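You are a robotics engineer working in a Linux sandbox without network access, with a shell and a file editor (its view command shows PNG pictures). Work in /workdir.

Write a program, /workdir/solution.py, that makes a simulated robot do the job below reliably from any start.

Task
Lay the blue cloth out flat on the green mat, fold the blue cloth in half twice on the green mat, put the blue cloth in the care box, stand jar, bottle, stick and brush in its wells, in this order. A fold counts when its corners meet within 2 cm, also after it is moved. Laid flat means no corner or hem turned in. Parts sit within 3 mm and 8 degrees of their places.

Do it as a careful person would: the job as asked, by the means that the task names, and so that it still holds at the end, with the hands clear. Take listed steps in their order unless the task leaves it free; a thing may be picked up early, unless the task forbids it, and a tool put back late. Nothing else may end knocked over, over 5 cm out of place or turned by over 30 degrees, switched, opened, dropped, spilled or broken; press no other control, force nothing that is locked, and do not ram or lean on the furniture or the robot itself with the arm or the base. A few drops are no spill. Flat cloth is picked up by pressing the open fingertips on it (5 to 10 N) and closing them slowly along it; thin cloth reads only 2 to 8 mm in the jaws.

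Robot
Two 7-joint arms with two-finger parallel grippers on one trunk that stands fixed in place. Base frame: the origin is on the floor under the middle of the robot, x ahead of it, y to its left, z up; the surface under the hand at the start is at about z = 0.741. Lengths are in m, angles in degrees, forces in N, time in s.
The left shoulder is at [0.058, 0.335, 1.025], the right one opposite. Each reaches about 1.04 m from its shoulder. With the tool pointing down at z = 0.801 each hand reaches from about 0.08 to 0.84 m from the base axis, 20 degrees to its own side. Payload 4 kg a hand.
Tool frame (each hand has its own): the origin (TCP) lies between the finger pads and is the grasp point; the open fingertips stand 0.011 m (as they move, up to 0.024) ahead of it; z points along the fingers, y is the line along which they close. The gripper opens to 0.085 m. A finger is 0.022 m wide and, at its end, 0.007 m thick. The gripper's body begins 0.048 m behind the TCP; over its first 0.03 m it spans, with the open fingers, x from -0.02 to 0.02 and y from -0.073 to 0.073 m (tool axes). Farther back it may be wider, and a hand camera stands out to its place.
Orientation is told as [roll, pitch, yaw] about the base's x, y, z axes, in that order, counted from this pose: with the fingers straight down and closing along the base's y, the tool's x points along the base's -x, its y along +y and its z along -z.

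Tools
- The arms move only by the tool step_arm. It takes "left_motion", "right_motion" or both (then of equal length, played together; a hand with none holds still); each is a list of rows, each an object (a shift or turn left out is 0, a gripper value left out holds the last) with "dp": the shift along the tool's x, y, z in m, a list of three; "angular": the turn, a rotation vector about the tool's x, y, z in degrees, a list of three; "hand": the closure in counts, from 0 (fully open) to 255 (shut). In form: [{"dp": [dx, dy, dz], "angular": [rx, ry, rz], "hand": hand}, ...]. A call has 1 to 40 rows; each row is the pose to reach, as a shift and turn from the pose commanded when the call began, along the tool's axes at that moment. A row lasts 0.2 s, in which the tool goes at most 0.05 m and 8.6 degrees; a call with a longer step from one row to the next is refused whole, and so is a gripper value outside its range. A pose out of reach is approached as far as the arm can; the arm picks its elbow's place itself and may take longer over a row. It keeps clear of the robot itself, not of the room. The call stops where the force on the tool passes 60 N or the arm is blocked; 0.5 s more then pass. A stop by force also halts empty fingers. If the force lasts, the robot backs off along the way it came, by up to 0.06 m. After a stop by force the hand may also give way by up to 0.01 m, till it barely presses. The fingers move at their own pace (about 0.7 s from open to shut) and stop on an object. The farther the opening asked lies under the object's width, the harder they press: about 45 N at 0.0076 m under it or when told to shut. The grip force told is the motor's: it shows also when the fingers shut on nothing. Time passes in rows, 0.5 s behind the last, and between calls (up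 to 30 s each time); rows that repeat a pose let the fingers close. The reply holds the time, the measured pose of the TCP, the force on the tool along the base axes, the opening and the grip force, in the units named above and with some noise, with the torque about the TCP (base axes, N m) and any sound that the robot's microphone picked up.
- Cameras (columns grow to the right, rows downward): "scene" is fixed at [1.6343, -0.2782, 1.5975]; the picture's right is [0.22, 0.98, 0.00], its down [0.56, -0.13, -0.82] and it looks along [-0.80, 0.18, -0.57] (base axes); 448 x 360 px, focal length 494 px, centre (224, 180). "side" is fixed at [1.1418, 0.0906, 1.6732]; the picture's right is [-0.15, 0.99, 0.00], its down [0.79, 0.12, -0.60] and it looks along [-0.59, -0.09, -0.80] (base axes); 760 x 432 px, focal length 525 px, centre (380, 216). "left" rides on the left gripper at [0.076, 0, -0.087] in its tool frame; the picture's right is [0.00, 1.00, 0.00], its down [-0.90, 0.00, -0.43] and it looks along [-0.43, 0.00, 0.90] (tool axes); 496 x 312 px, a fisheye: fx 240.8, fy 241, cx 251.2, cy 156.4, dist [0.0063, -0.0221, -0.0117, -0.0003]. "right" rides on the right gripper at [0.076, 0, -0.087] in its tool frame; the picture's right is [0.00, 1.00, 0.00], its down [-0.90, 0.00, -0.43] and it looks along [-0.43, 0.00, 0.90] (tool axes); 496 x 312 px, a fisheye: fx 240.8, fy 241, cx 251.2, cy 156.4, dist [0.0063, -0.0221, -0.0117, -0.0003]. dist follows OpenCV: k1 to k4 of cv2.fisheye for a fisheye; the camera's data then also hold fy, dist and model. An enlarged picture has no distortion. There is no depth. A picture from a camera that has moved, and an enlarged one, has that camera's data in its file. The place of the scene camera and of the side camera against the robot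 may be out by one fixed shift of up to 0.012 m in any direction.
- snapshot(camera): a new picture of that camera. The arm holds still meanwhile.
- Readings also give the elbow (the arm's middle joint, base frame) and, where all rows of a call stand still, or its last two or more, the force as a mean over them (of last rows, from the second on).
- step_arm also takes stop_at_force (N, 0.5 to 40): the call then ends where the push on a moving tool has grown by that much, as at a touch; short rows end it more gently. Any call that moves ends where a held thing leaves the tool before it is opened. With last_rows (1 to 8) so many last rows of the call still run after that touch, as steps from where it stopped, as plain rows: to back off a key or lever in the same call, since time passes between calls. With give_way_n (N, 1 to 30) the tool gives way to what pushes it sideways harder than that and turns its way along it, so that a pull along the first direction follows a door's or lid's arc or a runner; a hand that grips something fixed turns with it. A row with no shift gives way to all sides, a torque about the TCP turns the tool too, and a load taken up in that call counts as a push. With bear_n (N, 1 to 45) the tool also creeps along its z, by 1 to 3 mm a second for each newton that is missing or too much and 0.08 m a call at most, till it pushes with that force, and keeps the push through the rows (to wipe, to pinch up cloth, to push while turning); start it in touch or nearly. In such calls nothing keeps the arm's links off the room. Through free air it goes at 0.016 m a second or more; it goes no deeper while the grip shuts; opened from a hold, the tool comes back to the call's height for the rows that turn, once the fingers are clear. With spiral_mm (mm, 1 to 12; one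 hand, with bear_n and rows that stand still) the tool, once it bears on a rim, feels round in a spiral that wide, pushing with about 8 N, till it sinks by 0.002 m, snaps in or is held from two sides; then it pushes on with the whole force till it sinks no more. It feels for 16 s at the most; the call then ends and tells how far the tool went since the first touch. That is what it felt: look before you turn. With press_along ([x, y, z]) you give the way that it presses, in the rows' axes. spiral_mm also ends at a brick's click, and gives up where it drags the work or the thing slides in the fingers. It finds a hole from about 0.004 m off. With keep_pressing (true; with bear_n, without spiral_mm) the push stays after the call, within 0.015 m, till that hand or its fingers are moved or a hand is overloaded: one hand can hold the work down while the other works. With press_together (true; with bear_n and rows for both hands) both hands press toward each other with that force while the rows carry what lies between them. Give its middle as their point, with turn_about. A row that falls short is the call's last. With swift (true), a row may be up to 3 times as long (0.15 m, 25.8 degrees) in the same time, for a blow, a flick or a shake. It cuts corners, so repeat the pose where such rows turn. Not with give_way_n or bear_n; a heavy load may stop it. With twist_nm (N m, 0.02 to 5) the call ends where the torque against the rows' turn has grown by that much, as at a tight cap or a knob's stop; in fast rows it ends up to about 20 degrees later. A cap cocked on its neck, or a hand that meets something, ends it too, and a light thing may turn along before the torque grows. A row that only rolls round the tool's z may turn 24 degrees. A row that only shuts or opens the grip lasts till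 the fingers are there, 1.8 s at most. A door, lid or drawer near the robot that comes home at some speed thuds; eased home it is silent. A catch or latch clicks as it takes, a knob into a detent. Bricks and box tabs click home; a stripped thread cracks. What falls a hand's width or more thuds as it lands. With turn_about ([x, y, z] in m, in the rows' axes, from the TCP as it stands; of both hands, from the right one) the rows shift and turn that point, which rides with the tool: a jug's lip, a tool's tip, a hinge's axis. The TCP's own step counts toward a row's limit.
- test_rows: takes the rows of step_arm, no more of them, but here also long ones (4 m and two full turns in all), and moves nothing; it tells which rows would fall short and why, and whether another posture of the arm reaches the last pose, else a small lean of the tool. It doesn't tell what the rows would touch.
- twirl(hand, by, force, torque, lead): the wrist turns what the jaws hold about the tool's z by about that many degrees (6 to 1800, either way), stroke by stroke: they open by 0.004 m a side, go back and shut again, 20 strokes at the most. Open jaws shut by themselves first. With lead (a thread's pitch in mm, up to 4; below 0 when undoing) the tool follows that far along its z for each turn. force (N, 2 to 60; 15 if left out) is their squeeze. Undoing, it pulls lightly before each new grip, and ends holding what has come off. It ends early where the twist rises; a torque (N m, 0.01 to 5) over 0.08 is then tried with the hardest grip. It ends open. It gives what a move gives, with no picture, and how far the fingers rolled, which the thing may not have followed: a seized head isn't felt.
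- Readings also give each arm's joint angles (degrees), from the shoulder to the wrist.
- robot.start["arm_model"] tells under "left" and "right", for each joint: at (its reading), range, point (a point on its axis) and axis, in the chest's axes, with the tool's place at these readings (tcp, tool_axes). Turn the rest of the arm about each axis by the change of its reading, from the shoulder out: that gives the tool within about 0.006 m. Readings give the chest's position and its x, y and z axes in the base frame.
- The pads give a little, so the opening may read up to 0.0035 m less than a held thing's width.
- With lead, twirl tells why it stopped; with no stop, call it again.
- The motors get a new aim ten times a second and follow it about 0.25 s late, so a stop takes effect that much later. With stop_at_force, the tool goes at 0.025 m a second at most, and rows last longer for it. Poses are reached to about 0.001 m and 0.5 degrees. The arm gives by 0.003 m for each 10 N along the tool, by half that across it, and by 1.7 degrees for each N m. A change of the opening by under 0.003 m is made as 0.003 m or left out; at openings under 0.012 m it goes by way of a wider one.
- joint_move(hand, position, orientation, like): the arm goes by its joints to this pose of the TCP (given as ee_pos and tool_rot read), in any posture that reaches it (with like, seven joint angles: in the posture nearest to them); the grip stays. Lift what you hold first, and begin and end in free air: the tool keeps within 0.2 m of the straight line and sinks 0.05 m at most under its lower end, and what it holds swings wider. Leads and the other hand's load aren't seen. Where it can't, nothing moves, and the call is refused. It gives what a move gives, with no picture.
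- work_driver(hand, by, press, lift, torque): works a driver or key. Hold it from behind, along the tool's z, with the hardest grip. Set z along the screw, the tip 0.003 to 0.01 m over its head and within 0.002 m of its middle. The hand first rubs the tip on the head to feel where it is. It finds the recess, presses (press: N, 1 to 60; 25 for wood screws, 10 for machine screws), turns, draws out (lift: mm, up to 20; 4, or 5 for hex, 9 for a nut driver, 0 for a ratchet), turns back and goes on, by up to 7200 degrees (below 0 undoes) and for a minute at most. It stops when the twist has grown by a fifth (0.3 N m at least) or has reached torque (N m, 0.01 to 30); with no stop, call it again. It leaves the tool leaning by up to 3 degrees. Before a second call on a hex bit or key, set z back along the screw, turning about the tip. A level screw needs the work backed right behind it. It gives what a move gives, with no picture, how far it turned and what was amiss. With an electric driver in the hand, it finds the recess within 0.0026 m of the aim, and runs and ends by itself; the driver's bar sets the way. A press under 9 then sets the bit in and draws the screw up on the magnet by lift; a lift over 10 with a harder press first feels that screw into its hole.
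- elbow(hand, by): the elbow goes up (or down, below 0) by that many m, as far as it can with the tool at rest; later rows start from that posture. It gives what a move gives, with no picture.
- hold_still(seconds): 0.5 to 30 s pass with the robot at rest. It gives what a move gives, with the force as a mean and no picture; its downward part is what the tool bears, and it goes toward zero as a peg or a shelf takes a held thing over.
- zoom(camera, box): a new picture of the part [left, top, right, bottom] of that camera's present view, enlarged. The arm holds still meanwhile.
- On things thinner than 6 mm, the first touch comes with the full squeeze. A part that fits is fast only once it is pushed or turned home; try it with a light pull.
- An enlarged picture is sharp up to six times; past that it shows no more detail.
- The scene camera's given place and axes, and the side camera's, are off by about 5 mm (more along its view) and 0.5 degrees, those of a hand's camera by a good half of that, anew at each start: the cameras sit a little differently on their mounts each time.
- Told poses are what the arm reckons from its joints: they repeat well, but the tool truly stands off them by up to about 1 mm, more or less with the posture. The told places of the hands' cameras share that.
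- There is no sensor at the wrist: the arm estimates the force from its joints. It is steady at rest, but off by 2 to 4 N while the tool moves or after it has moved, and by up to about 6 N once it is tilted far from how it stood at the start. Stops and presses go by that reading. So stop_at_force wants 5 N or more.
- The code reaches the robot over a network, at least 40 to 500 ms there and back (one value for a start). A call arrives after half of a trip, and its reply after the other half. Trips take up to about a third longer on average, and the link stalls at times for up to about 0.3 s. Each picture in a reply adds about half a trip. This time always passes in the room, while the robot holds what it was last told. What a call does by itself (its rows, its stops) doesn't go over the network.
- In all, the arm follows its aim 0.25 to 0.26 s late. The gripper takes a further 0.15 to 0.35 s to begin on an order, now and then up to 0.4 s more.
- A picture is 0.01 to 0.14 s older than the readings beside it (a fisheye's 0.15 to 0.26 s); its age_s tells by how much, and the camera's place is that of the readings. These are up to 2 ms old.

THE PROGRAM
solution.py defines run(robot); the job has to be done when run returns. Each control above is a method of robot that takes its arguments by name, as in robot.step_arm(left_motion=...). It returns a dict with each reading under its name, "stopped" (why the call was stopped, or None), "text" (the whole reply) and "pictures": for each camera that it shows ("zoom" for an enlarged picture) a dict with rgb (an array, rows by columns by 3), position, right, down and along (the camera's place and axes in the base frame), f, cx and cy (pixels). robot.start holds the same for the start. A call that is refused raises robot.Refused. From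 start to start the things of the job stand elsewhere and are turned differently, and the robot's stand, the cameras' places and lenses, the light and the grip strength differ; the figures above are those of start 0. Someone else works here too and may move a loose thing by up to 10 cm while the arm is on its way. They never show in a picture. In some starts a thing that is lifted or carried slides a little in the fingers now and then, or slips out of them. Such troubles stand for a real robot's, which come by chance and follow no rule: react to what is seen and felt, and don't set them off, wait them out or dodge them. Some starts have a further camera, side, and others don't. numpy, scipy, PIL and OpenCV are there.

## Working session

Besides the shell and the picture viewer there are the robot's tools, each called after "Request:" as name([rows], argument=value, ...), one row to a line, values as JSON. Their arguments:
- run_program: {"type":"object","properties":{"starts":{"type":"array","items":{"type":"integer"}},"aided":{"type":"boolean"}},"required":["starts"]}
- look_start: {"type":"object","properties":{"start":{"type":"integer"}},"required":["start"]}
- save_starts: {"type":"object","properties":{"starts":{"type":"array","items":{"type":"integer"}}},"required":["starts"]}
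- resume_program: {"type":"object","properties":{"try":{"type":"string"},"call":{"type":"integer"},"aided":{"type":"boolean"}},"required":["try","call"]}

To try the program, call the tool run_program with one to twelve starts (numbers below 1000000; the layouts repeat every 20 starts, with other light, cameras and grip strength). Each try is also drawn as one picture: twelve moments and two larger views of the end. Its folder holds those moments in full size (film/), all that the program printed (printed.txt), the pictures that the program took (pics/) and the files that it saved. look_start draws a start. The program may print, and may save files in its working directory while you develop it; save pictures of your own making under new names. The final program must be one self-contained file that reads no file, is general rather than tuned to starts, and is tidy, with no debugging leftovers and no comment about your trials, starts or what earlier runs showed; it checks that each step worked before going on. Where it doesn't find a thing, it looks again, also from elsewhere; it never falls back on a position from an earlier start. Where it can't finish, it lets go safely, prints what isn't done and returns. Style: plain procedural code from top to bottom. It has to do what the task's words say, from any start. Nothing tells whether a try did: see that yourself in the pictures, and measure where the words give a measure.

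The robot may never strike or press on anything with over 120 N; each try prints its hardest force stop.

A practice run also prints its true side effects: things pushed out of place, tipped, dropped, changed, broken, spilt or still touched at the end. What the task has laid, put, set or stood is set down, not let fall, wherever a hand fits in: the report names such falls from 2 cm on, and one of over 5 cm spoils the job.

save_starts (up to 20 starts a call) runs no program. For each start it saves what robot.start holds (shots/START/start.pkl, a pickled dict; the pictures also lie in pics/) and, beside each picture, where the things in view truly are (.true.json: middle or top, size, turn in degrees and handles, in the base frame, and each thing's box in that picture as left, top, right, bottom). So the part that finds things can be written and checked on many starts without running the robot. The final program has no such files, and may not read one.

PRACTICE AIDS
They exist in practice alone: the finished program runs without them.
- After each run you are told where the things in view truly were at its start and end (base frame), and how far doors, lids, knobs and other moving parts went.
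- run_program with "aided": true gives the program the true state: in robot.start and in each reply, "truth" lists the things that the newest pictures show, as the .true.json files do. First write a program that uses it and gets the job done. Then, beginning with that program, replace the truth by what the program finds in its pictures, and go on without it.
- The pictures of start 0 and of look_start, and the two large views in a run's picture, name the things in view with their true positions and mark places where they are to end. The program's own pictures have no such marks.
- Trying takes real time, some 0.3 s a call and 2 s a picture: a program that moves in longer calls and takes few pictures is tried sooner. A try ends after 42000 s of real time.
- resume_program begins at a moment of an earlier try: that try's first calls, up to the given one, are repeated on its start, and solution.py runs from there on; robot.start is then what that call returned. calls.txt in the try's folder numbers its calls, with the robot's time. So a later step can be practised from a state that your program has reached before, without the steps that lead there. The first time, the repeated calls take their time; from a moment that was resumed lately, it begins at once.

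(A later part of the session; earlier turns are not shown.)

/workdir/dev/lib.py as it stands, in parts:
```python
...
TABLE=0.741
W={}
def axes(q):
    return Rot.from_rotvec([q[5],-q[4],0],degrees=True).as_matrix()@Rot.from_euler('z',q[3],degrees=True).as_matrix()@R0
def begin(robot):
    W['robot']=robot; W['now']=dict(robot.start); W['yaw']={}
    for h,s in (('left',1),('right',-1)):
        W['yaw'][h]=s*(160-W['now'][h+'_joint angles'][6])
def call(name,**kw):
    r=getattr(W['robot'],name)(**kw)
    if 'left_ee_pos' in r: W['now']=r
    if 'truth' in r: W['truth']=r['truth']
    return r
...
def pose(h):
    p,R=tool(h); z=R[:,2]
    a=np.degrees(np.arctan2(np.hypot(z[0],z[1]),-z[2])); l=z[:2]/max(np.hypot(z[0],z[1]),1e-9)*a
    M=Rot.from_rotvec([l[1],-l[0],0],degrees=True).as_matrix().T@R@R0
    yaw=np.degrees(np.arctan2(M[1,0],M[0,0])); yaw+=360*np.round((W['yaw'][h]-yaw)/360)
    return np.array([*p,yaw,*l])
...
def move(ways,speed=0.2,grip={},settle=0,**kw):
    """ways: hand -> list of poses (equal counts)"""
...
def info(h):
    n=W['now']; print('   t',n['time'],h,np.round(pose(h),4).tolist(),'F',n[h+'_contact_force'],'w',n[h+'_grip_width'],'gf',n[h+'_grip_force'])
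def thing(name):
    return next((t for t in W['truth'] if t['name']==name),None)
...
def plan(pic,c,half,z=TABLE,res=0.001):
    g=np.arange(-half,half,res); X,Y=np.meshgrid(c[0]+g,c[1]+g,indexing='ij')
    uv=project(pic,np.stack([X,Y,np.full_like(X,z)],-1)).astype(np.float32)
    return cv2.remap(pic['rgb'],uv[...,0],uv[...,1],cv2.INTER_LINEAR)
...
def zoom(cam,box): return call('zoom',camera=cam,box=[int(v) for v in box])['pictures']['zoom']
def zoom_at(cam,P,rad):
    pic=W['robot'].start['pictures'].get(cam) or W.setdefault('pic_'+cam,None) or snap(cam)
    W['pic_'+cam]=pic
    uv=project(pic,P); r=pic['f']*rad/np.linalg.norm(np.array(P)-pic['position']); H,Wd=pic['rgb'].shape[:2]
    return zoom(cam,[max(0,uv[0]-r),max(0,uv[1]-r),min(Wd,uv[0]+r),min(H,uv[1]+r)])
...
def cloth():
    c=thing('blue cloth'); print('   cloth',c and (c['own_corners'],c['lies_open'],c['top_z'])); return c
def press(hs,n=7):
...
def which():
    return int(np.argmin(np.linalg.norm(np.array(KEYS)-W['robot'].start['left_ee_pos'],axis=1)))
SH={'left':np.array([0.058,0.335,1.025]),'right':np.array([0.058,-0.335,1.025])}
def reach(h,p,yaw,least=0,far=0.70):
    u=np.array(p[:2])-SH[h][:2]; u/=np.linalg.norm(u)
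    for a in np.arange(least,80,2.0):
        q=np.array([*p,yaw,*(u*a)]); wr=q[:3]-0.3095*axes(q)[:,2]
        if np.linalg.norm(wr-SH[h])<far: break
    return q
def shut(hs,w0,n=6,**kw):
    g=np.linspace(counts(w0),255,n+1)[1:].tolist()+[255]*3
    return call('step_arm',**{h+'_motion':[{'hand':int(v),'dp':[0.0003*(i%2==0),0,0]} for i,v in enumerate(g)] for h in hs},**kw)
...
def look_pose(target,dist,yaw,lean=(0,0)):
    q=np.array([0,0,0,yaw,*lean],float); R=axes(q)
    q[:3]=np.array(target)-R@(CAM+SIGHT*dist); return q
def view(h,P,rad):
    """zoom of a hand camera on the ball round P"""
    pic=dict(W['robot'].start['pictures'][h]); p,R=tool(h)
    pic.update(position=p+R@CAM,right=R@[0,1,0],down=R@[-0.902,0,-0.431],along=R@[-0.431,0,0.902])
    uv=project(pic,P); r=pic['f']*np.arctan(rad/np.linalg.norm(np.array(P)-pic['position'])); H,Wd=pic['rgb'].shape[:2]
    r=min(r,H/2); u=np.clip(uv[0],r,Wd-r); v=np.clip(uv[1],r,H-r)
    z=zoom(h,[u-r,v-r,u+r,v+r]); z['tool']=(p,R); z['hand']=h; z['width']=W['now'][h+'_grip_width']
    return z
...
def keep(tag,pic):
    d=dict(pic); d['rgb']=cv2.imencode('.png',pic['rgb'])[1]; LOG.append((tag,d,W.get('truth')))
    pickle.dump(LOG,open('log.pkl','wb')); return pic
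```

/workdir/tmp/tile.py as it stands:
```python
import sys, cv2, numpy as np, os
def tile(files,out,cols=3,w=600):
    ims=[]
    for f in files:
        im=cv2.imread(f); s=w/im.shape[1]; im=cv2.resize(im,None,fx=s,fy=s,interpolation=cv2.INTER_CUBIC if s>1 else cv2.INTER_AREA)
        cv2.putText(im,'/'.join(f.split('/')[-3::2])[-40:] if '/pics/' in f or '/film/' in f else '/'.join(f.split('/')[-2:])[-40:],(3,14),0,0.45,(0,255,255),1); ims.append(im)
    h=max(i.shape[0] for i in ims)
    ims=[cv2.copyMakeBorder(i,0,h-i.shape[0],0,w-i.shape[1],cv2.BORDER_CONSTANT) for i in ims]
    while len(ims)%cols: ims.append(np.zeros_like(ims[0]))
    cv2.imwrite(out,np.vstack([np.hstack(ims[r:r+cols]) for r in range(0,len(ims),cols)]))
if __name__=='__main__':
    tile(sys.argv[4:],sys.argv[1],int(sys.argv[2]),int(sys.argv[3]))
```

Request:
run_program(starts=[0,1,3,4,6,7,9,10,13,14,16,17], aided=true)

```text
start 0: the program ran to its end; ended at 27 s after 17 calls; force stops 0; side effects: none; picture: runs/005_start0/film.png
truly, at the start (base frame, m): blue cloth middle [0.78, 0.292, 0.759], its own corners [[0.661, 0.288, 0.741], [0.763, 0.268, 0.741], [0.91, 0.366, 0.741], [0.758, 0.218, 0.741]], 27% lying open; green mat top [0.61, 0.0, 0.741], turned -90.0 degrees; care box top [0.615, -0.345, 0.746], turned -90.0 degrees; polish jar middle [0.505, 0.228, 0.764], turned 25.0 degrees; dip bottle middle [0.521, 0.35, 0.777], turned 100.0 degrees; rouge stick middle [0.405, 0.465, 0.769], turned -119.0 degrees; dusting brush middle [0.518, 0.285, 0.777], turned -69.0 degrees; walnut care box middle [0.58, -0.345, 0.755], turned -90.0 degrees
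truly, at the end (base frame, m): blue cloth middle [0.78, 0.292, 0.759], its own corners [[0.661, 0.288, 0.741], [0.763, 0.268, 0.741], [0.91, 0.366, 0.741], [0.758, 0.218, 0.741]], 27% lying open; green mat top [0.61, 0.0, 0.741], turned -90.0 degrees; care box top [0.615, -0.345, 0.746], turned -90.0 degrees; polish jar middle [0.505, 0.228, 0.764], turned 25.0 degrees; dip bottle middle [0.521, 0.35, 0.777], turned 100.0 degrees; rouge stick middle [0.405, 0.465, 0.769], turned -119.0 degrees; dusting brush middle [0.518, 0.285, 0.777], turned -69.0 degrees; walnut care box middle [0.58, -0.345, 0.755], turned -90.0 degrees

start 1: the program ran to its end; ended at 29 s after 17 calls; force stops 0; side effects: none; picture: runs/005_start1/film.png
truly, at the start (base frame, m): blue cloth middle [0.753, 0.34, 0.758], its own corners [[0.637, 0.357, 0.741], [0.737, 0.341, 0.741], [0.877, 0.406, 0.741], [0.726, 0.272, 0.741]], 26% lying open; green mat top [0.61, 0.05, 0.741], turned -90.0 degrees; care box top [0.615, -0.295, 0.746], turned -90.0 degrees; polish jar middle [0.519, 0.359, 0.763], turned 53.0 degrees; dip bottle middle [0.66, 0.492, 0.777], turned -113.0 degrees; rouge stick middle [0.456, 0.497, 0.769], turned 116.0 degrees; dusting brush middle [0.512, 0.42, 0.777], turned 12.0 degrees; walnut care box middle [0.58, -0.295, 0.755], turned -90.0 degrees
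truly, at the end (base frame, m): blue cloth middle [0.753, 0.34, 0.758], its own corners [[0.637, 0.357, 0.741], [0.737, 0.341, 0.741], [0.877, 0.406, 0.741], [0.726, 0.272, 0.741]], 26% lying open; green mat top [0.61, 0.05, 0.741], turned -90.0 degrees; care box top [0.615, -0.295, 0.746], turned -90.0 degrees; polish jar middle [0.519, 0.359, 0.763], turned 53.0 degrees; dip bottle middle [0.66, 0.492, 0.777], turned -113.0 degrees; rouge stick middle [0.456, 0.497, 0.769], turned 116.0 degrees; dusting brush middle [0.512, 0.42, 0.777], turned 12.0 degrees; walnut care box middle [0.58, -0.295, 0.755], turned -90.0 degrees

start 3: the program ran to its end; ended at 31 s after 17 calls; force stops 0; side effects: none; picture: runs/005_start3/film.png
truly, at the start (base frame, m): blue cloth middle [0.662, 0.196, 0.76], its own corners [[0.535, 0.237, 0.743], [0.641, 0.211, 0.741], [0.783, 0.225, 0.741], [0.626, 0.105, 0.742]], 28% lying open; green mat top [0.56, -0.05, 0.741], turned -90.0 degrees; care box top [0.565, -0.395, 0.746], turned -90.0 degrees; polish jar middle [0.419, 0.383, 0.763], turned 174.0 degrees; dip bottle middle [0.533, 0.378, 0.777], turned 17.0 degrees; rouge stick middle [0.445, 0.229, 0.769], turned 25.0 degrees; dusting brush middle [0.377, 0.237, 0.777], turned -53.0 degrees; walnut care box middle [0.53, -0.395, 0.755], turned -90.0 degrees
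truly, at the end (base frame, m): blue cloth middle [0.662, 0.196, 0.76], its own corners [[0.535, 0.237, 0.743], [0.641, 0.211, 0.741], [0.783, 0.225, 0.741], [0.626, 0.105, 0.742]], 28% lying open; green mat top [0.56, -0.05, 0.741], turned -90.0 degrees; care box top [0.565, -0.395, 0.746], turned -90.0 degrees; polish jar middle [0.419, 0.383, 0.763], turned 174.0 degrees; dip bottle middle [0.533, 0.378, 0.777], turned 17.0 degrees; rouge stick middle [0.445, 0.229, 0.769], turned 25.0 degrees; dusting brush middle [0.377, 0.237, 0.777], turned -53.0 degrees; walnut care box middle [0.53, -0.395, 0.755], turned -90.0 degrees

start 4: the program ran to its end; ended at 27 s after 17 calls; force stops 0; side effects: none; picture: runs/005_start4/film.png
truly, at the start (base frame, m): blue cloth middle [0.75, 0.194, 0.758], its own corners [[0.632, 0.23, 0.741], [0.715, 0.162, 0.741], [0.896, 0.226, 0.741], [0.72, 0.146, 0.741]], 27% lying open; green mat top [0.61, -0.1, 0.741], turned -90.0 degrees; care box top [0.615, -0.445, 0.746], turned -90.0 degrees; polish jar middle [0.516, 0.341, 0.763], turned 37.0 degrees; dip bottle middle [0.445, 0.187, 0.777], turned -8.0 degrees; rouge stick middle [0.426, 0.27, 0.769], turned -152.0 degrees; dusting brush middle [0.559, 0.205, 0.777], turned 16.0 degrees; walnut care box middle [0.58, -0.445, 0.755], turned -90.0 degrees
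truly, at the end (base frame, m): blue cloth middle [0.75, 0.194, 0.758], its own corners [[0.632, 0.23, 0.741], [0.715, 0.162, 0.741], [0.896, 0.226, 0.741], [0.72, 0.146, 0.741]], 27% lying open; green mat top [0.61, -0.1, 0.741], turned -90.0 degrees; care box top [0.615, -0.445, 0.746], turned -90.0 degrees; polish jar middle [0.516, 0.341, 0.763], turned 37.0 degrees; dip bottle middle [0.445, 0.187, 0.777], turned -8.0 degrees; rouge stick middle [0.426, 0.27, 0.769], turned -152.0 degrees; dusting brush middle [0.559, 0.205, 0.777], turned 16.0 degrees; walnut care box middle [0.58, -0.445, 0.755], turned -90.0 degrees

start 6: the program ran to its end; ended at 35 s after 17 calls; force stops 0; side effects: none; picture: runs/005_start6/film.png
truly, at the start (base frame, m): blue cloth middle [0.674, 0.183, 0.755], its own corners [[0.549, 0.17, 0.743], [0.65, 0.178, 0.741], [0.818, 0.254, 0.741], [0.642, 0.12, 0.741]], 27% lying open; green mat top [0.56, -0.1, 0.741], turned -90.0 degrees; care box top [0.565, -0.445, 0.746], turned -90.0 degrees; polish jar middle [0.378, 0.197, 0.763], turned -167.0 degrees; dip bottle middle [0.388, 0.259, 0.777], turned -66.0 degrees; rouge stick middle [0.548, 0.151, 0.769], turned 75.0 degrees; dusting brush middle [0.593, 0.341, 0.777], turned 109.0 degrees; walnut care box middle [0.53, -0.445, 0.755], turned -90.0 degrees
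truly, at the end (base frame, m): blue cloth middle [0.674, 0.183, 0.755], its own corners [[0.549, 0.17, 0.743], [0.65, 0.178, 0.741], [0.818, 0.254, 0.741], [0.642, 0.12, 0.741]], 27% lying open; green mat top [0.56, -0.1, 0.741], turned -90.0 degrees; care box top [0.565, -0.445, 0.746], turned -90.0 degrees; polish jar middle [0.378, 0.197, 0.763], turned -167.0 degrees; dip bottle middle [0.388, 0.259, 0.777], turned -66.0 degrees; rouge stick middle [0.548, 0.151, 0.769], turned 75.0 degrees; dusting brush middle [0.593, 0.341, 0.777], turned 109.0 degrees; walnut care box middle [0.53, -0.445, 0.755], turned -90.0 degrees

start 7: the program ran to its end; ended at 27 s after 17 calls; force stops 0; side effects: none; picture: runs/005_start7/film.png
truly, at the start (base frame, m): blue cloth middle [0.707, 0.236, 0.76], its own corners [[0.594, 0.257, 0.741], [0.676, 0.227, 0.74], [0.841, 0.278, 0.741], [0.679, 0.177, 0.741]], 24% lying open; green mat top [0.61, -0.05, 0.741], turned -90.0 degrees; care box top [0.615, -0.395, 0.746], turned -90.0 degrees; polish jar middle [0.455, 0.283, 0.763], turned -108.0 degrees; dip bottle middle [0.606, 0.359, 0.777], turned -47.0 degrees; rouge stick middle [0.669, 0.375, 0.769], turned -21.0 degrees; dusting brush middle [0.575, 0.298, 0.777], turned 87.0 degrees; walnut care box middle [0.58, -0.395, 0.755], turned -90.0 degrees
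truly, at the end (base frame, m): blue cloth middle [0.707, 0.236, 0.76], its own corners [[0.594, 0.257, 0.741], [0.676, 0.227, 0.74], [0.841, 0.278, 0.741], [0.679, 0.177, 0.741]], 24% lying open; green mat top [0.61, -0.05, 0.741], turned -90.0 degrees; care box top [0.615, -0.395, 0.746], turned -90.0 degrees; polish jar middle [0.455, 0.283, 0.763], turned -108.0 degrees; dip bottle middle [0.606, 0.359, 0.777], turned -47.0 degrees; rouge stick middle [0.669, 0.375, 0.769], turned -21.0 degrees; dusting brush middle [0.575, 0.298, 0.777], turned 87.0 degrees; walnut care box middle [0.58, -0.395, 0.755], turned -90.0 degrees

start 9: the program ran to its end; ended at 26 s after 17 calls; force stops 0; side effects: none; picture: runs/005_start9/film.png
truly, at the start (base frame, m): blue cloth middle [0.734, 0.141, 0.758], its own corners [[0.625, 0.186, 0.741], [0.713, 0.167, 0.74], [0.871, 0.123, 0.741], [0.707, 0.061, 0.743]], 24% lying open; green mat top [0.61, -0.15, 0.741], turned -90.0 degrees; care box top [0.615, -0.495, 0.746], turned -90.0 degrees; polish jar middle [0.52, 0.123, 0.763], turned -129.0 degrees; dip bottle middle [0.481, 0.258, 0.777], turned 50.0 degrees; rouge stick middle [0.434, 0.146, 0.769], turned 85.0 degrees; dusting brush middle [0.629, 0.244, 0.777], turned 178.0 degrees
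truly, at the end (base frame, m): blue cloth middle [0.734, 0.141, 0.758], its own corners [[0.625, 0.186, 0.741], [0.713, 0.167, 0.74], [0.871, 0.123, 0.741], [0.707, 0.061, 0.743]], 24% lying open; green mat top [0.61, -0.15, 0.741], turned -90.0 degrees; care box top [0.615, -0.495, 0.746], turned -90.0 degrees; polish jar middle [0.52, 0.123, 0.763], turned -129.0 degrees; dip bottle middle [0.481, 0.258, 0.777], turned 50.0 degrees; rouge stick middle [0.434, 0.146, 0.769], turned 85.0 degrees; dusting brush middle [0.629, 0.244, 0.777], turned 178.0 degrees; walnut care box middle [0.58, -0.495, 0.755], turned -90.0 degrees

start 10: the program ran to its end; ended at 31 s after 17 calls; force stops 0; side effects: none; picture: runs/005_start10/film.png
truly, at the start (base frame, m): blue cloth middle [0.833, 0.165, 0.76], its own corners [[0.727, 0.224, 0.741], [0.81, 0.17, 0.741], [0.972, 0.124, 0.741], [0.776, 0.123, 0.741]], 28% lying open; green mat top [0.71, -0.1, 0.741], turned -90.0 degrees; care box top [0.715, -0.445, 0.746], turned -90.0 degrees; polish jar middle [0.667, 0.325, 0.763], turned 136.0 degrees; dip bottle middle [0.539, 0.364, 0.777], turned -157.0 degrees; rouge stick middle [0.6, 0.279, 0.769], turned -126.0 degrees; dusting brush middle [0.598, 0.155, 0.777], turned 33.0 degrees; walnut care box middle [0.68, -0.445, 0.755], turned -90.0 degrees
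truly, at the end (base frame, m): blue cloth middle [0.833, 0.165, 0.76], its own corners [[0.727, 0.224, 0.741], [0.81, 0.17, 0.741], [0.972, 0.124, 0.741], [0.776, 0.123, 0.741]], 28% lying open; green mat top [0.71, -0.1, 0.741], turned -90.0 degrees; care box top [0.715, -0.445, 0.746], turned -90.0 degrees; polish jar middle [0.667, 0.325, 0.763], turned 136.0 degrees; dip bottle middle [0.539, 0.364, 0.777], turned -157.0 degrees; rouge stick middle [0.6, 0.279, 0.769], turned -126.0 degrees; dusting brush middle [0.598, 0.155, 0.777], turned 33.0 degrees; walnut care box middle [0.68, -0.445, 0.755], turned -90.0 degrees

start 13: the program ran to its end; ended at 33 s after 17 calls; force stops 0; side effects: none; picture: runs/005_start13/film.png
truly, at the start (base frame, m): blue cloth middle [0.749, 0.252, 0.758], its own corners [[0.657, 0.335, 0.748], [0.724, 0.258, 0.74], [0.906, 0.21, 0.741], [0.673, 0.228, 0.744]], 30% lying open; green mat top [0.61, 0.0, 0.741], turned -90.0 degrees; care box top [0.615, -0.345, 0.746], turned -90.0 degrees; polish jar middle [0.689, 0.389, 0.763], turned -101.0 degrees; dip bottle middle [0.574, 0.256, 0.777], turned 81.0 degrees; rouge stick middle [0.492, 0.294, 0.769], turned -165.0 degrees; dusting brush middle [0.452, 0.439, 0.777], turned 69.0 degrees; walnut care box middle [0.58, -0.345, 0.755], turned -90.0 degrees
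truly, at the end (base frame, m): blue cloth middle [0.749, 0.252, 0.758], its own corners [[0.657, 0.335, 0.748], [0.724, 0.258, 0.74], [0.906, 0.21, 0.741], [0.673, 0.228, 0.744]], 30% lying open; green mat top [0.61, 0.0, 0.741], turned -90.0 degrees; care box top [0.615, -0.345, 0.746], turned -90.0 degrees; polish jar middle [0.689, 0.389, 0.763], turned -101.0 degrees; dip bottle middle [0.574, 0.256, 0.777], turned 81.0 degrees; rouge stick middle [0.492, 0.294, 0.769], turned -165.0 degrees; dusting brush middle [0.452, 0.439, 0.777], turned 69.0 degrees; walnut care box middle [0.58, -0.345, 0.755], turned -90.0 degrees

start 14: the program ran to its end; ended at 28 s after 17 calls; force stops 0; side effects: none; picture: runs/005_start14/film.png
truly, at the start (base frame, m): blue cloth middle [0.784, 0.129, 0.759], its own corners [[0.684, 0.187, 0.741], [0.757, 0.134, 0.741], [0.944, 0.111, 0.741], [0.74, 0.118, 0.755]], 24% lying open; green mat top [0.66, -0.1, 0.741], turned -90.0 degrees; care box top [0.665, -0.445, 0.746], turned -90.0 degrees; polish jar middle [0.49, 0.242, 0.763], turned -56.0 degrees; dip bottle middle [0.589, 0.166, 0.777], turned 71.0 degrees; rouge stick middle [0.728, 0.282, 0.769], turned 176.0 degrees; dusting brush middle [0.498, 0.157, 0.777], turned 17.0 degrees; walnut care box middle [0.63, -0.445, 0.755], turned -90.0 degrees
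truly, at the end (base frame, m): blue cloth middle [0.784, 0.129, 0.759], its own corners [[0.684, 0.187, 0.741], [0.757, 0.134, 0.741], [0.944, 0.111, 0.741], [0.74, 0.118, 0.755]], 24% lying open; green mat top [0.66, -0.1, 0.741], turned -90.0 degrees; care box top [0.665, -0.445, 0.746], turned -90.0 degrees; polish jar middle [0.49, 0.242, 0.763], turned -56.0 degrees; dip bottle middle [0.589, 0.166, 0.777], turned 71.0 degrees; rouge stick middle [0.728, 0.282, 0.769], turned 176.0 degrees; dusting brush middle [0.498, 0.157, 0.777], turned 17.0 degrees; walnut care box middle [0.63, -0.445, 0.755], turned -90.0 degrees

start 16: the program ran to its end; ended at 27 s after 17 calls; force stops 0; side effects: none; picture: runs/005_start16/film.png
truly, at the start (base frame, m): blue cloth middle [0.63, 0.254, 0.762], its own corners [[0.535, 0.315, 0.741], [0.631, 0.268, 0.741], [0.769, 0.227, 0.741], [0.576, 0.26, 0.768]], 21% lying open; green mat top [0.51, -0.05, 0.741], turned -90.0 degrees; care box top [0.515, -0.395, 0.746], turned -90.0 degrees; polish jar middle [0.454, 0.294, 0.763], turned -1.0 degrees; dip bottle middle [0.498, 0.218, 0.777], turned 175.0 degrees; rouge stick middle [0.495, 0.349, 0.769], turned 155.0 degrees; dusting brush middle [0.365, 0.316, 0.777], turned 23.0 degrees; walnut care box middle [0.48, -0.395, 0.755], turned -90.0 degrees
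truly, at the end (base frame, m): blue cloth middle [0.63, 0.254, 0.762], its own corners [[0.535, 0.315, 0.741], [0.631, 0.268, 0.741], [0.769, 0.227, 0.741], [0.576, 0.26, 0.768]], 21% lying open; green mat top [0.51, -0.05, 0.741], turned -90.0 degrees; care box top [0.515, -0.395, 0.746], turned -90.0 degrees; polish jar middle [0.454, 0.294, 0.763], turned -1.0 degrees; dip bottle middle [0.498, 0.218, 0.777], turned 175.0 degrees; rouge stick middle [0.495, 0.349, 0.769], turned 155.0 degrees; dusting brush middle [0.365, 0.316, 0.777], turned 23.0 degrees; walnut care box middle [0.48, -0.395, 0.755], turned -90.0 degrees

start 17: the program ran to its end; ended at 27 s after 17 calls; force stops 0; side effects: none; picture: runs/005_start17/film.png
truly, at the start (base frame, m): blue cloth middle [0.613, 0.265, 0.759], its own corners [[0.501, 0.291, 0.741], [0.598, 0.26, 0.741], [0.76, 0.239, 0.741], [0.581, 0.205, 0.742]], 25% lying open; green mat top [0.51, 0.0, 0.741], turned -90.0 degrees; care box top [0.515, -0.345, 0.746], turned -90.0 degrees; polish jar middle [0.437, 0.299, 0.763], turned 124.0 degrees; dip bottle middle [0.368, 0.442, 0.777], turned 24.0 degrees; rouge stick middle [0.33, 0.316, 0.769], turned -4.0 degrees; dusting brush middle [0.459, 0.394, 0.777], turned 49.0 degrees; walnut care box middle [0.48, -0.345, 0.755], turned -90.0 degrees
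truly, at the end (base frame, m): blue cloth middle [0.613, 0.265, 0.759], its own corners [[0.501, 0.291, 0.741], [0.598, 0.26, 0.741], [0.76, 0.239, 0.741], [0.581, 0.205, 0.742]], 25% lying open; green mat top [0.51, 0.0, 0.741], turned -90.0 degrees; care box top [0.515, -0.345, 0.746], turned -90.0 degrees; polish jar middle [0.437, 0.299, 0.763], turned 124.0 degrees; dip bottle middle [0.368, 0.442, 0.777], turned 24.0 degrees; rouge stick middle [0.33, 0.316, 0.769], turned -4.0 degrees; dusting brush middle [0.459, 0.394, 0.777], turned 49.0 degrees; walnut care box middle [0.48, -0.345, 0.755], turned -90.0 degrees
```

```bash
cd /workdir; ls runs/005_start0
```

```text
calls.txt
film
film.png
log.pkl
pics
printed.txt
solution.py
```

```bash
cd /workdir; cat > dev/off.py <<'E'
import sys,glob,pickle,re
sys.path.insert(0,'/workdir/dev')
import numpy as np, cv2
def load(d):
    out=[]
    for tag,p,t in pickle.load(open(d+'/log.pkl','rb')):
        if isinstance(p,dict) and 'rgb' in p:
            p=dict(p); p['rgb']=cv2.imdecode(p['rgb'],1)
        out.append((tag,p,{x['name']:x for x in (t or [])}))
    return out
def runs(n): return sorted(glob.glob(f'/workdir/runs/{n:03d}_start*'),key=lambda s:int(re.findall(r'start(\d+)',s)[0]))
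def grid(ims,cols,out='/workdir/tmp/t.png',labels=None):
    h=max(i.shape[0] for i in ims); w=max(i.shape[1] for i in ims); o=[]
    for k,i in enumerate(ims):
        if i.ndim==2: i=np.dstack([i]*3)
        i=cv2.copyMakeBorder(np.ascontiguousarray(i[:,:,::-1]),0,h-i.shape[0],0,w-i.shape[1],cv2.BORDER_CONSTANT)
        if labels: cv2.putText(i,str(labels[k]),(3,14),0,0.5,(0,255,255),1)
        o.append(i)
    while len(o)%cols: o.append(np.zeros_like(o[0]))
    cv2.imwrite(out,np.vstack([np.hstack(o[r:r+cols]) for r in range(0,len(o),cols)]))
E
cat > tmp/v.py <<'E'
import sys; sys.path.insert(0,'dev')
from off import *; from lib import *
ims=[];lab=[]
for d in runs(5):
    tag,p,t=load(d)[0]; c=t['blue cloth']; res=0.0008; h=0.18
    im=plan(p,c['centre'],h,res=res)
    for i,k in enumerate(c['own_corners']):
        u=(int((k[1]-c['centre'][1]+h)/res),int((k[0]-c['centre'][0]+h)/res)); cv2.circle(im,u,6,(255,0,0),1); cv2.putText(im,str(i),(u[0]+6,u[1]),0,0.5,(255,255,0),1)
    ims.append(im[:,60:-60]); lab.append(d.split('/')[-1])
grid(ims,6,labels=lab)
E
python3 tmp/v.py; cat runs/005*/printed.txt
```

```text
(no output)
```

View /workdir/tmp/t.png

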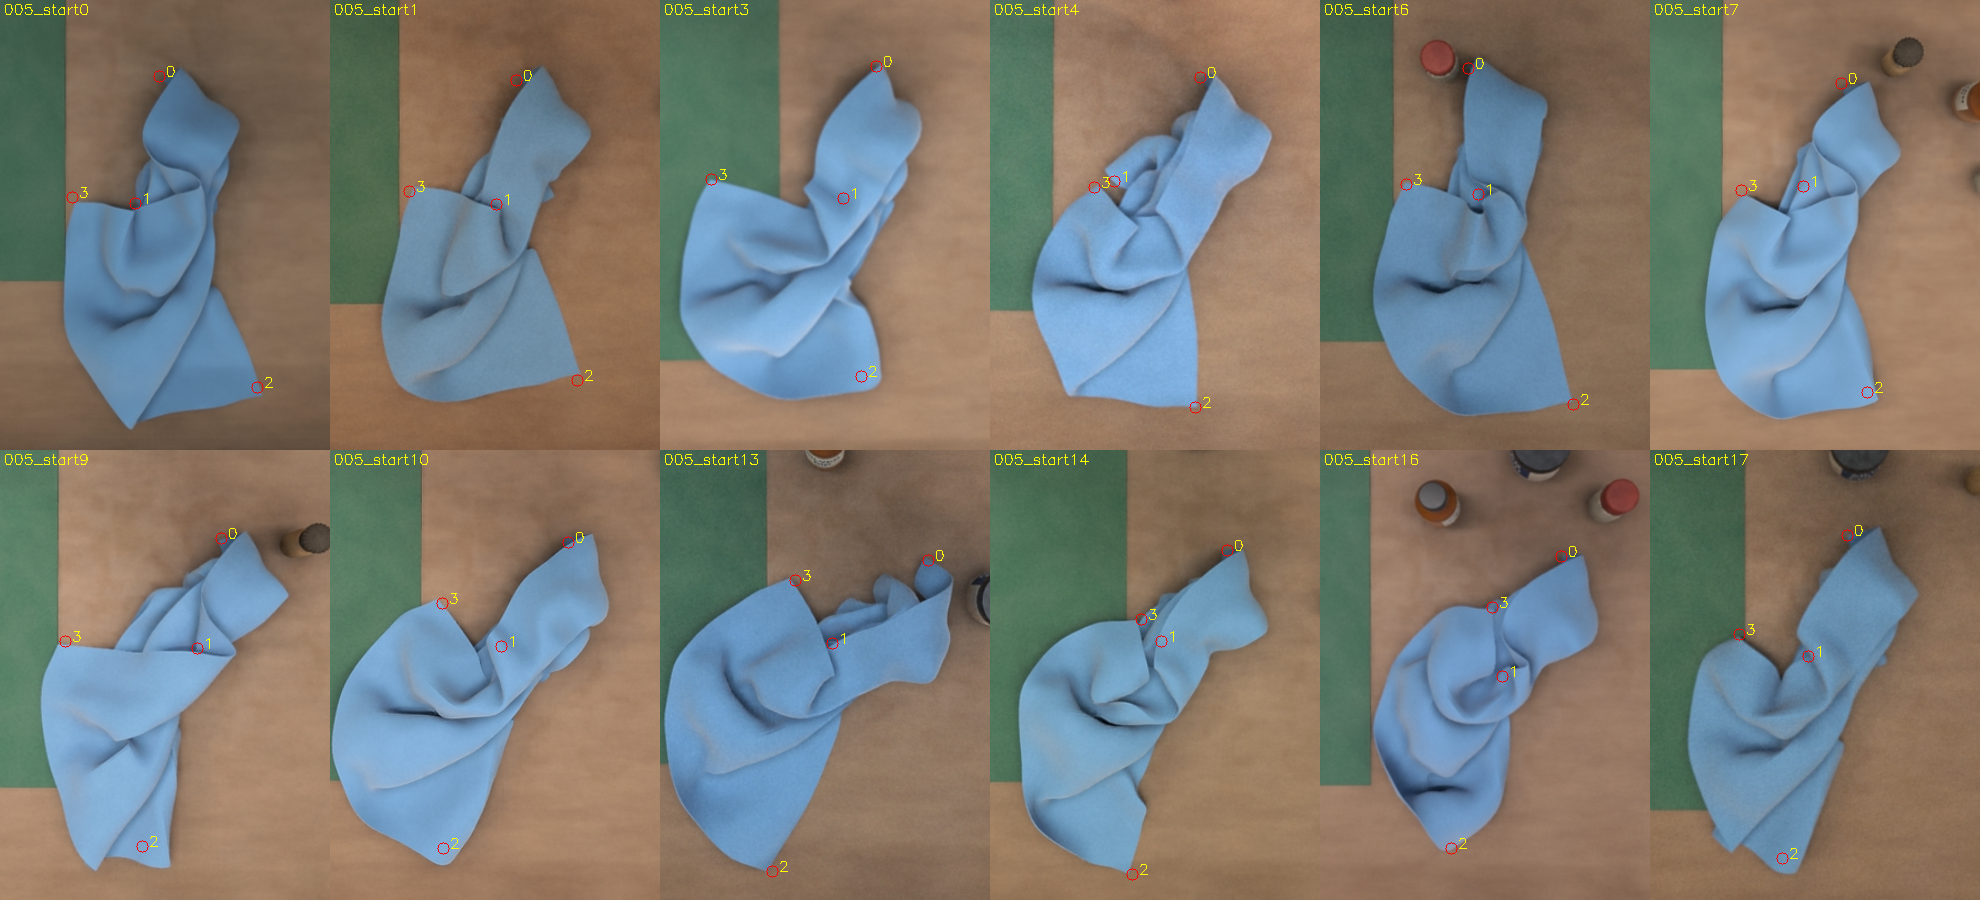

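```bash
cd /workdir
cat >> dev/lib.py <<'E'
def unit(a): return np.array([np.cos(np.radians(a)),np.sin(np.radians(a))])
def angle(v): return np.degrees(np.arctan2(v[1],v[0]))
def wrap(a): return (a+180)%360-180
def blue(rgb):
    f=cv2.GaussianBlur(rgb.astype(np.float32),(0,0),0.8)+1
    return (f[...,2]>1.25*f[...,0])&(f[...,2]>1.03*f[...,1])&(f[...,2]>50)
def reaches(h,q,far=0.715):
    wr=q[:3]-0.3095*axes(q)[:,2]; return np.linalg.norm(wr-SH[h])<far
def yaw_for(h,p,cam_dir):
    az=angle(np.array(p[:2])-SH[h][:2])
    return (180 if h=='left' else -180)+az+wrap(cam_dir-az)
def touch_pose(h,p,line,w=0.035,z=TABLE):
    """pose whose fingertips touch at p, tool x along the line; least lean"""
    az=angle(np.array(p[:2])-SH[h][:2]); line=line if abs(wrap(line-az))<=90 else line+180
    for a in np.arange(0,50,1.0):
        q=np.array([0,0,0,yaw_for(h,p,line),*(unit(line)*a)]); R=axes(q)
        q[:3]=np.array([p[0],p[1],z])-R@[-0.011*min(a/15,1),0,0.022]
        if reaches(h,q): return q
def site(mask,c,half,res,corner,w,margin=0.003):
    I,J=np.nonzero(mask); P=np.stack([I,J],1)*res+np.array(c[:2])-half
    d=np.linalg.norm(P-corner,axis=1); near=P[d<0.04]; u=near.mean(0)-corner; u/=np.linalg.norm(u); v=np.array([-u[1],u[0]])
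    dist=cv2.distanceTransform(mask.astype(np.uint8),cv2.DIST_L2,5)*res
    for s in np.arange(0.02,0.08,0.002):
        pts=np.array([corner+u*s+v*k*(w/2+0.004) for k in (-1,1)]); ij=np.round((pts-np.array(c[:2])+half)/res).astype(int)
        if dist[ij[:,0],ij[:,1]].min()>margin: break
    return corner+u*s,angle(u),s
def look_cloth(h,c,tag,dist=0.45):
    c=np.array([c[0],c[1],TABLE]); az=angle(c[:2]-SH[h][:2])
    for a in range(13,60,2):
        q=look_pose(c,dist,yaw_for(h,c,az),unit(az)*a)
        if reaches(h,q,0.70): break
    return q
def park(h): return np.array([0.42,0.38 if h=='left' else -0.38,1.08,180 if h=='left' else -180,15,0])
def lean_to(h,p,yaw,least=0):
    q=reach(h,p,yaw,least,0.71); return q
E
cat > dev/e4.py <<'E'
def run(robot):
    begin(robot); L='left'; R='right'; k=which(); W['truth']=robot.start['truth']
    c=np.array(thing('blue cloth')['centre']); mat=np.array(thing('green mat')['top']); C=np.array(thing('blue cloth')['own_corners'])[:,:2]
    w0=[0.035,0.045][k%2]; F=8
    move({L:[look_cloth(L,c,'')],R:[[0.5,-0.1,0.95,-150,20,15]]},speed=0.24,settle=2,grip={L:w0,R:w0})
    pic=keep('heap',view(L,[c[0],c[1],TABLE],0.19)); m=blue(plan(pic,c,0.25))
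    S={h:site(m,c,0.25,0.001,C[i],w0) for h,i in ((L,2),(R,3))}
    Q={h:touch_pose(h,S[h][0],S[h][1]) for h in S}; print(k,S,Q)
    up=lambda q,d: q+[0,0,d,0,0,0]
    move({h:[up(Q[h],0.12),up(Q[h],0.008)] for h in Q},speed=0.2)
    call('step_arm',**{h+'_motion':[{}]*4 for h in Q},bear_n=F)
    for h in Q: info(h)
    shut([L,R],w0,n=5,bear_n=F)
    for h in Q: info(h); keep('shut',zoom(h,[170,120,330,280]))
    move({h:[up(pose(h),0.06)] for h in Q},speed=0.1)
    for h in Q: info(h); keep('lift',zoom(h,[170,120,330,280]))
    cloth()
    half=0.15-0.5*(S[L][2]+S[R][2])*0.707
    x0=min(mat[0],0.67)-0.15
    yaw={L:Q[L][3]+wrap(-135-S[L][1]),R:Q[R][3]+wrap(135-S[R][1])}; print(yaw,half)
    sg={L:1,R:-1}
    def at(h,x,z,hf=half): return lean_to(h,[x,mat[1]+sg[h]*hf,z],yaw[h])
    mid={h:lean_to(h,[*(0.7*Q[h][:2]+0.3*np.array([mat[0]+0.15,mat[1]+sg[h]*half])),TABLE+0.28],0.6*Q[h][3]+0.4*yaw[h]) for h in Q}
    move({h:[mid[h],at(h,mat[0]+0.05,TABLE+0.36,half-0.015)] for h in Q},speed=0.15,settle=2)
    keep('hang',zoom_at('scene',[mat[0],mat[1],0.95],0.25)); cloth()
    move({h:[at(h,x0-0.03,TABLE+0.33)] for h in Q},speed=0.12,settle=2)
    for h in Q: info(h)
    keep('hang',zoom_at('scene',[x0,mat[1],0.95],0.25)); cloth()
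    move({h:[at(h,x0+0.02,TABLE+0.27),at(h,x0+0.15,TABLE+0.15),at(h,x0+0.25,TABLE+0.05),at(h,x0+0.28,TABLE+0.028)] for h in Q},speed=0.12,settle=1)
    for h in Q: info(h)
    keep('down',zoom_at('side',mat,0.25)); cloth()
    move({h:[up(pose(h),0.003)] for h in Q},grip={h:0.04 for h in Q},settle=3)
    move({h:[up(pose(h),0.08)] for h in Q})
    c=[x0+0.15,mat[1],TABLE]
    move({L:[look_cloth(L,c,'')],R:[park(R)]},speed=0.24,settle=2,grip={L:0,R:0.04})
    keep('flat',view(L,c,0.22)); cloth()
E
cat dev/lib.py dev/e4.py > solution.py; cat > dev/show.py <<'E'
import sys; sys.path.insert(0,'/workdir/dev')
from off import *
n=int(sys.argv[1]); w=int(sys.argv[2]); cols=int(sys.argv[3]); pat=sys.argv[4] if len(sys.argv)>4 else '.'; st=sys.argv[5].split(',') if len(sys.argv)>5 else None
ims=[];lab=[]
for d in runs(n):
    s=d.split('start')[-1]
    if st and s not in st: continue
    for i,(tag,p,t) in enumerate(load(d)):
        if re.search(pat,tag) and isinstance(p,dict) and 'rgb' in p:
            k=w/max(p['rgb'].shape[:2]); ims.append(cv2.resize(p['rgb'],None,fx=k,fy=k,interpolation=cv2.INTER_AREA)); lab.append(f'{s} {i} {tag}')
grid(ims,cols,labels=lab)
E
```

```text
(no output)
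```

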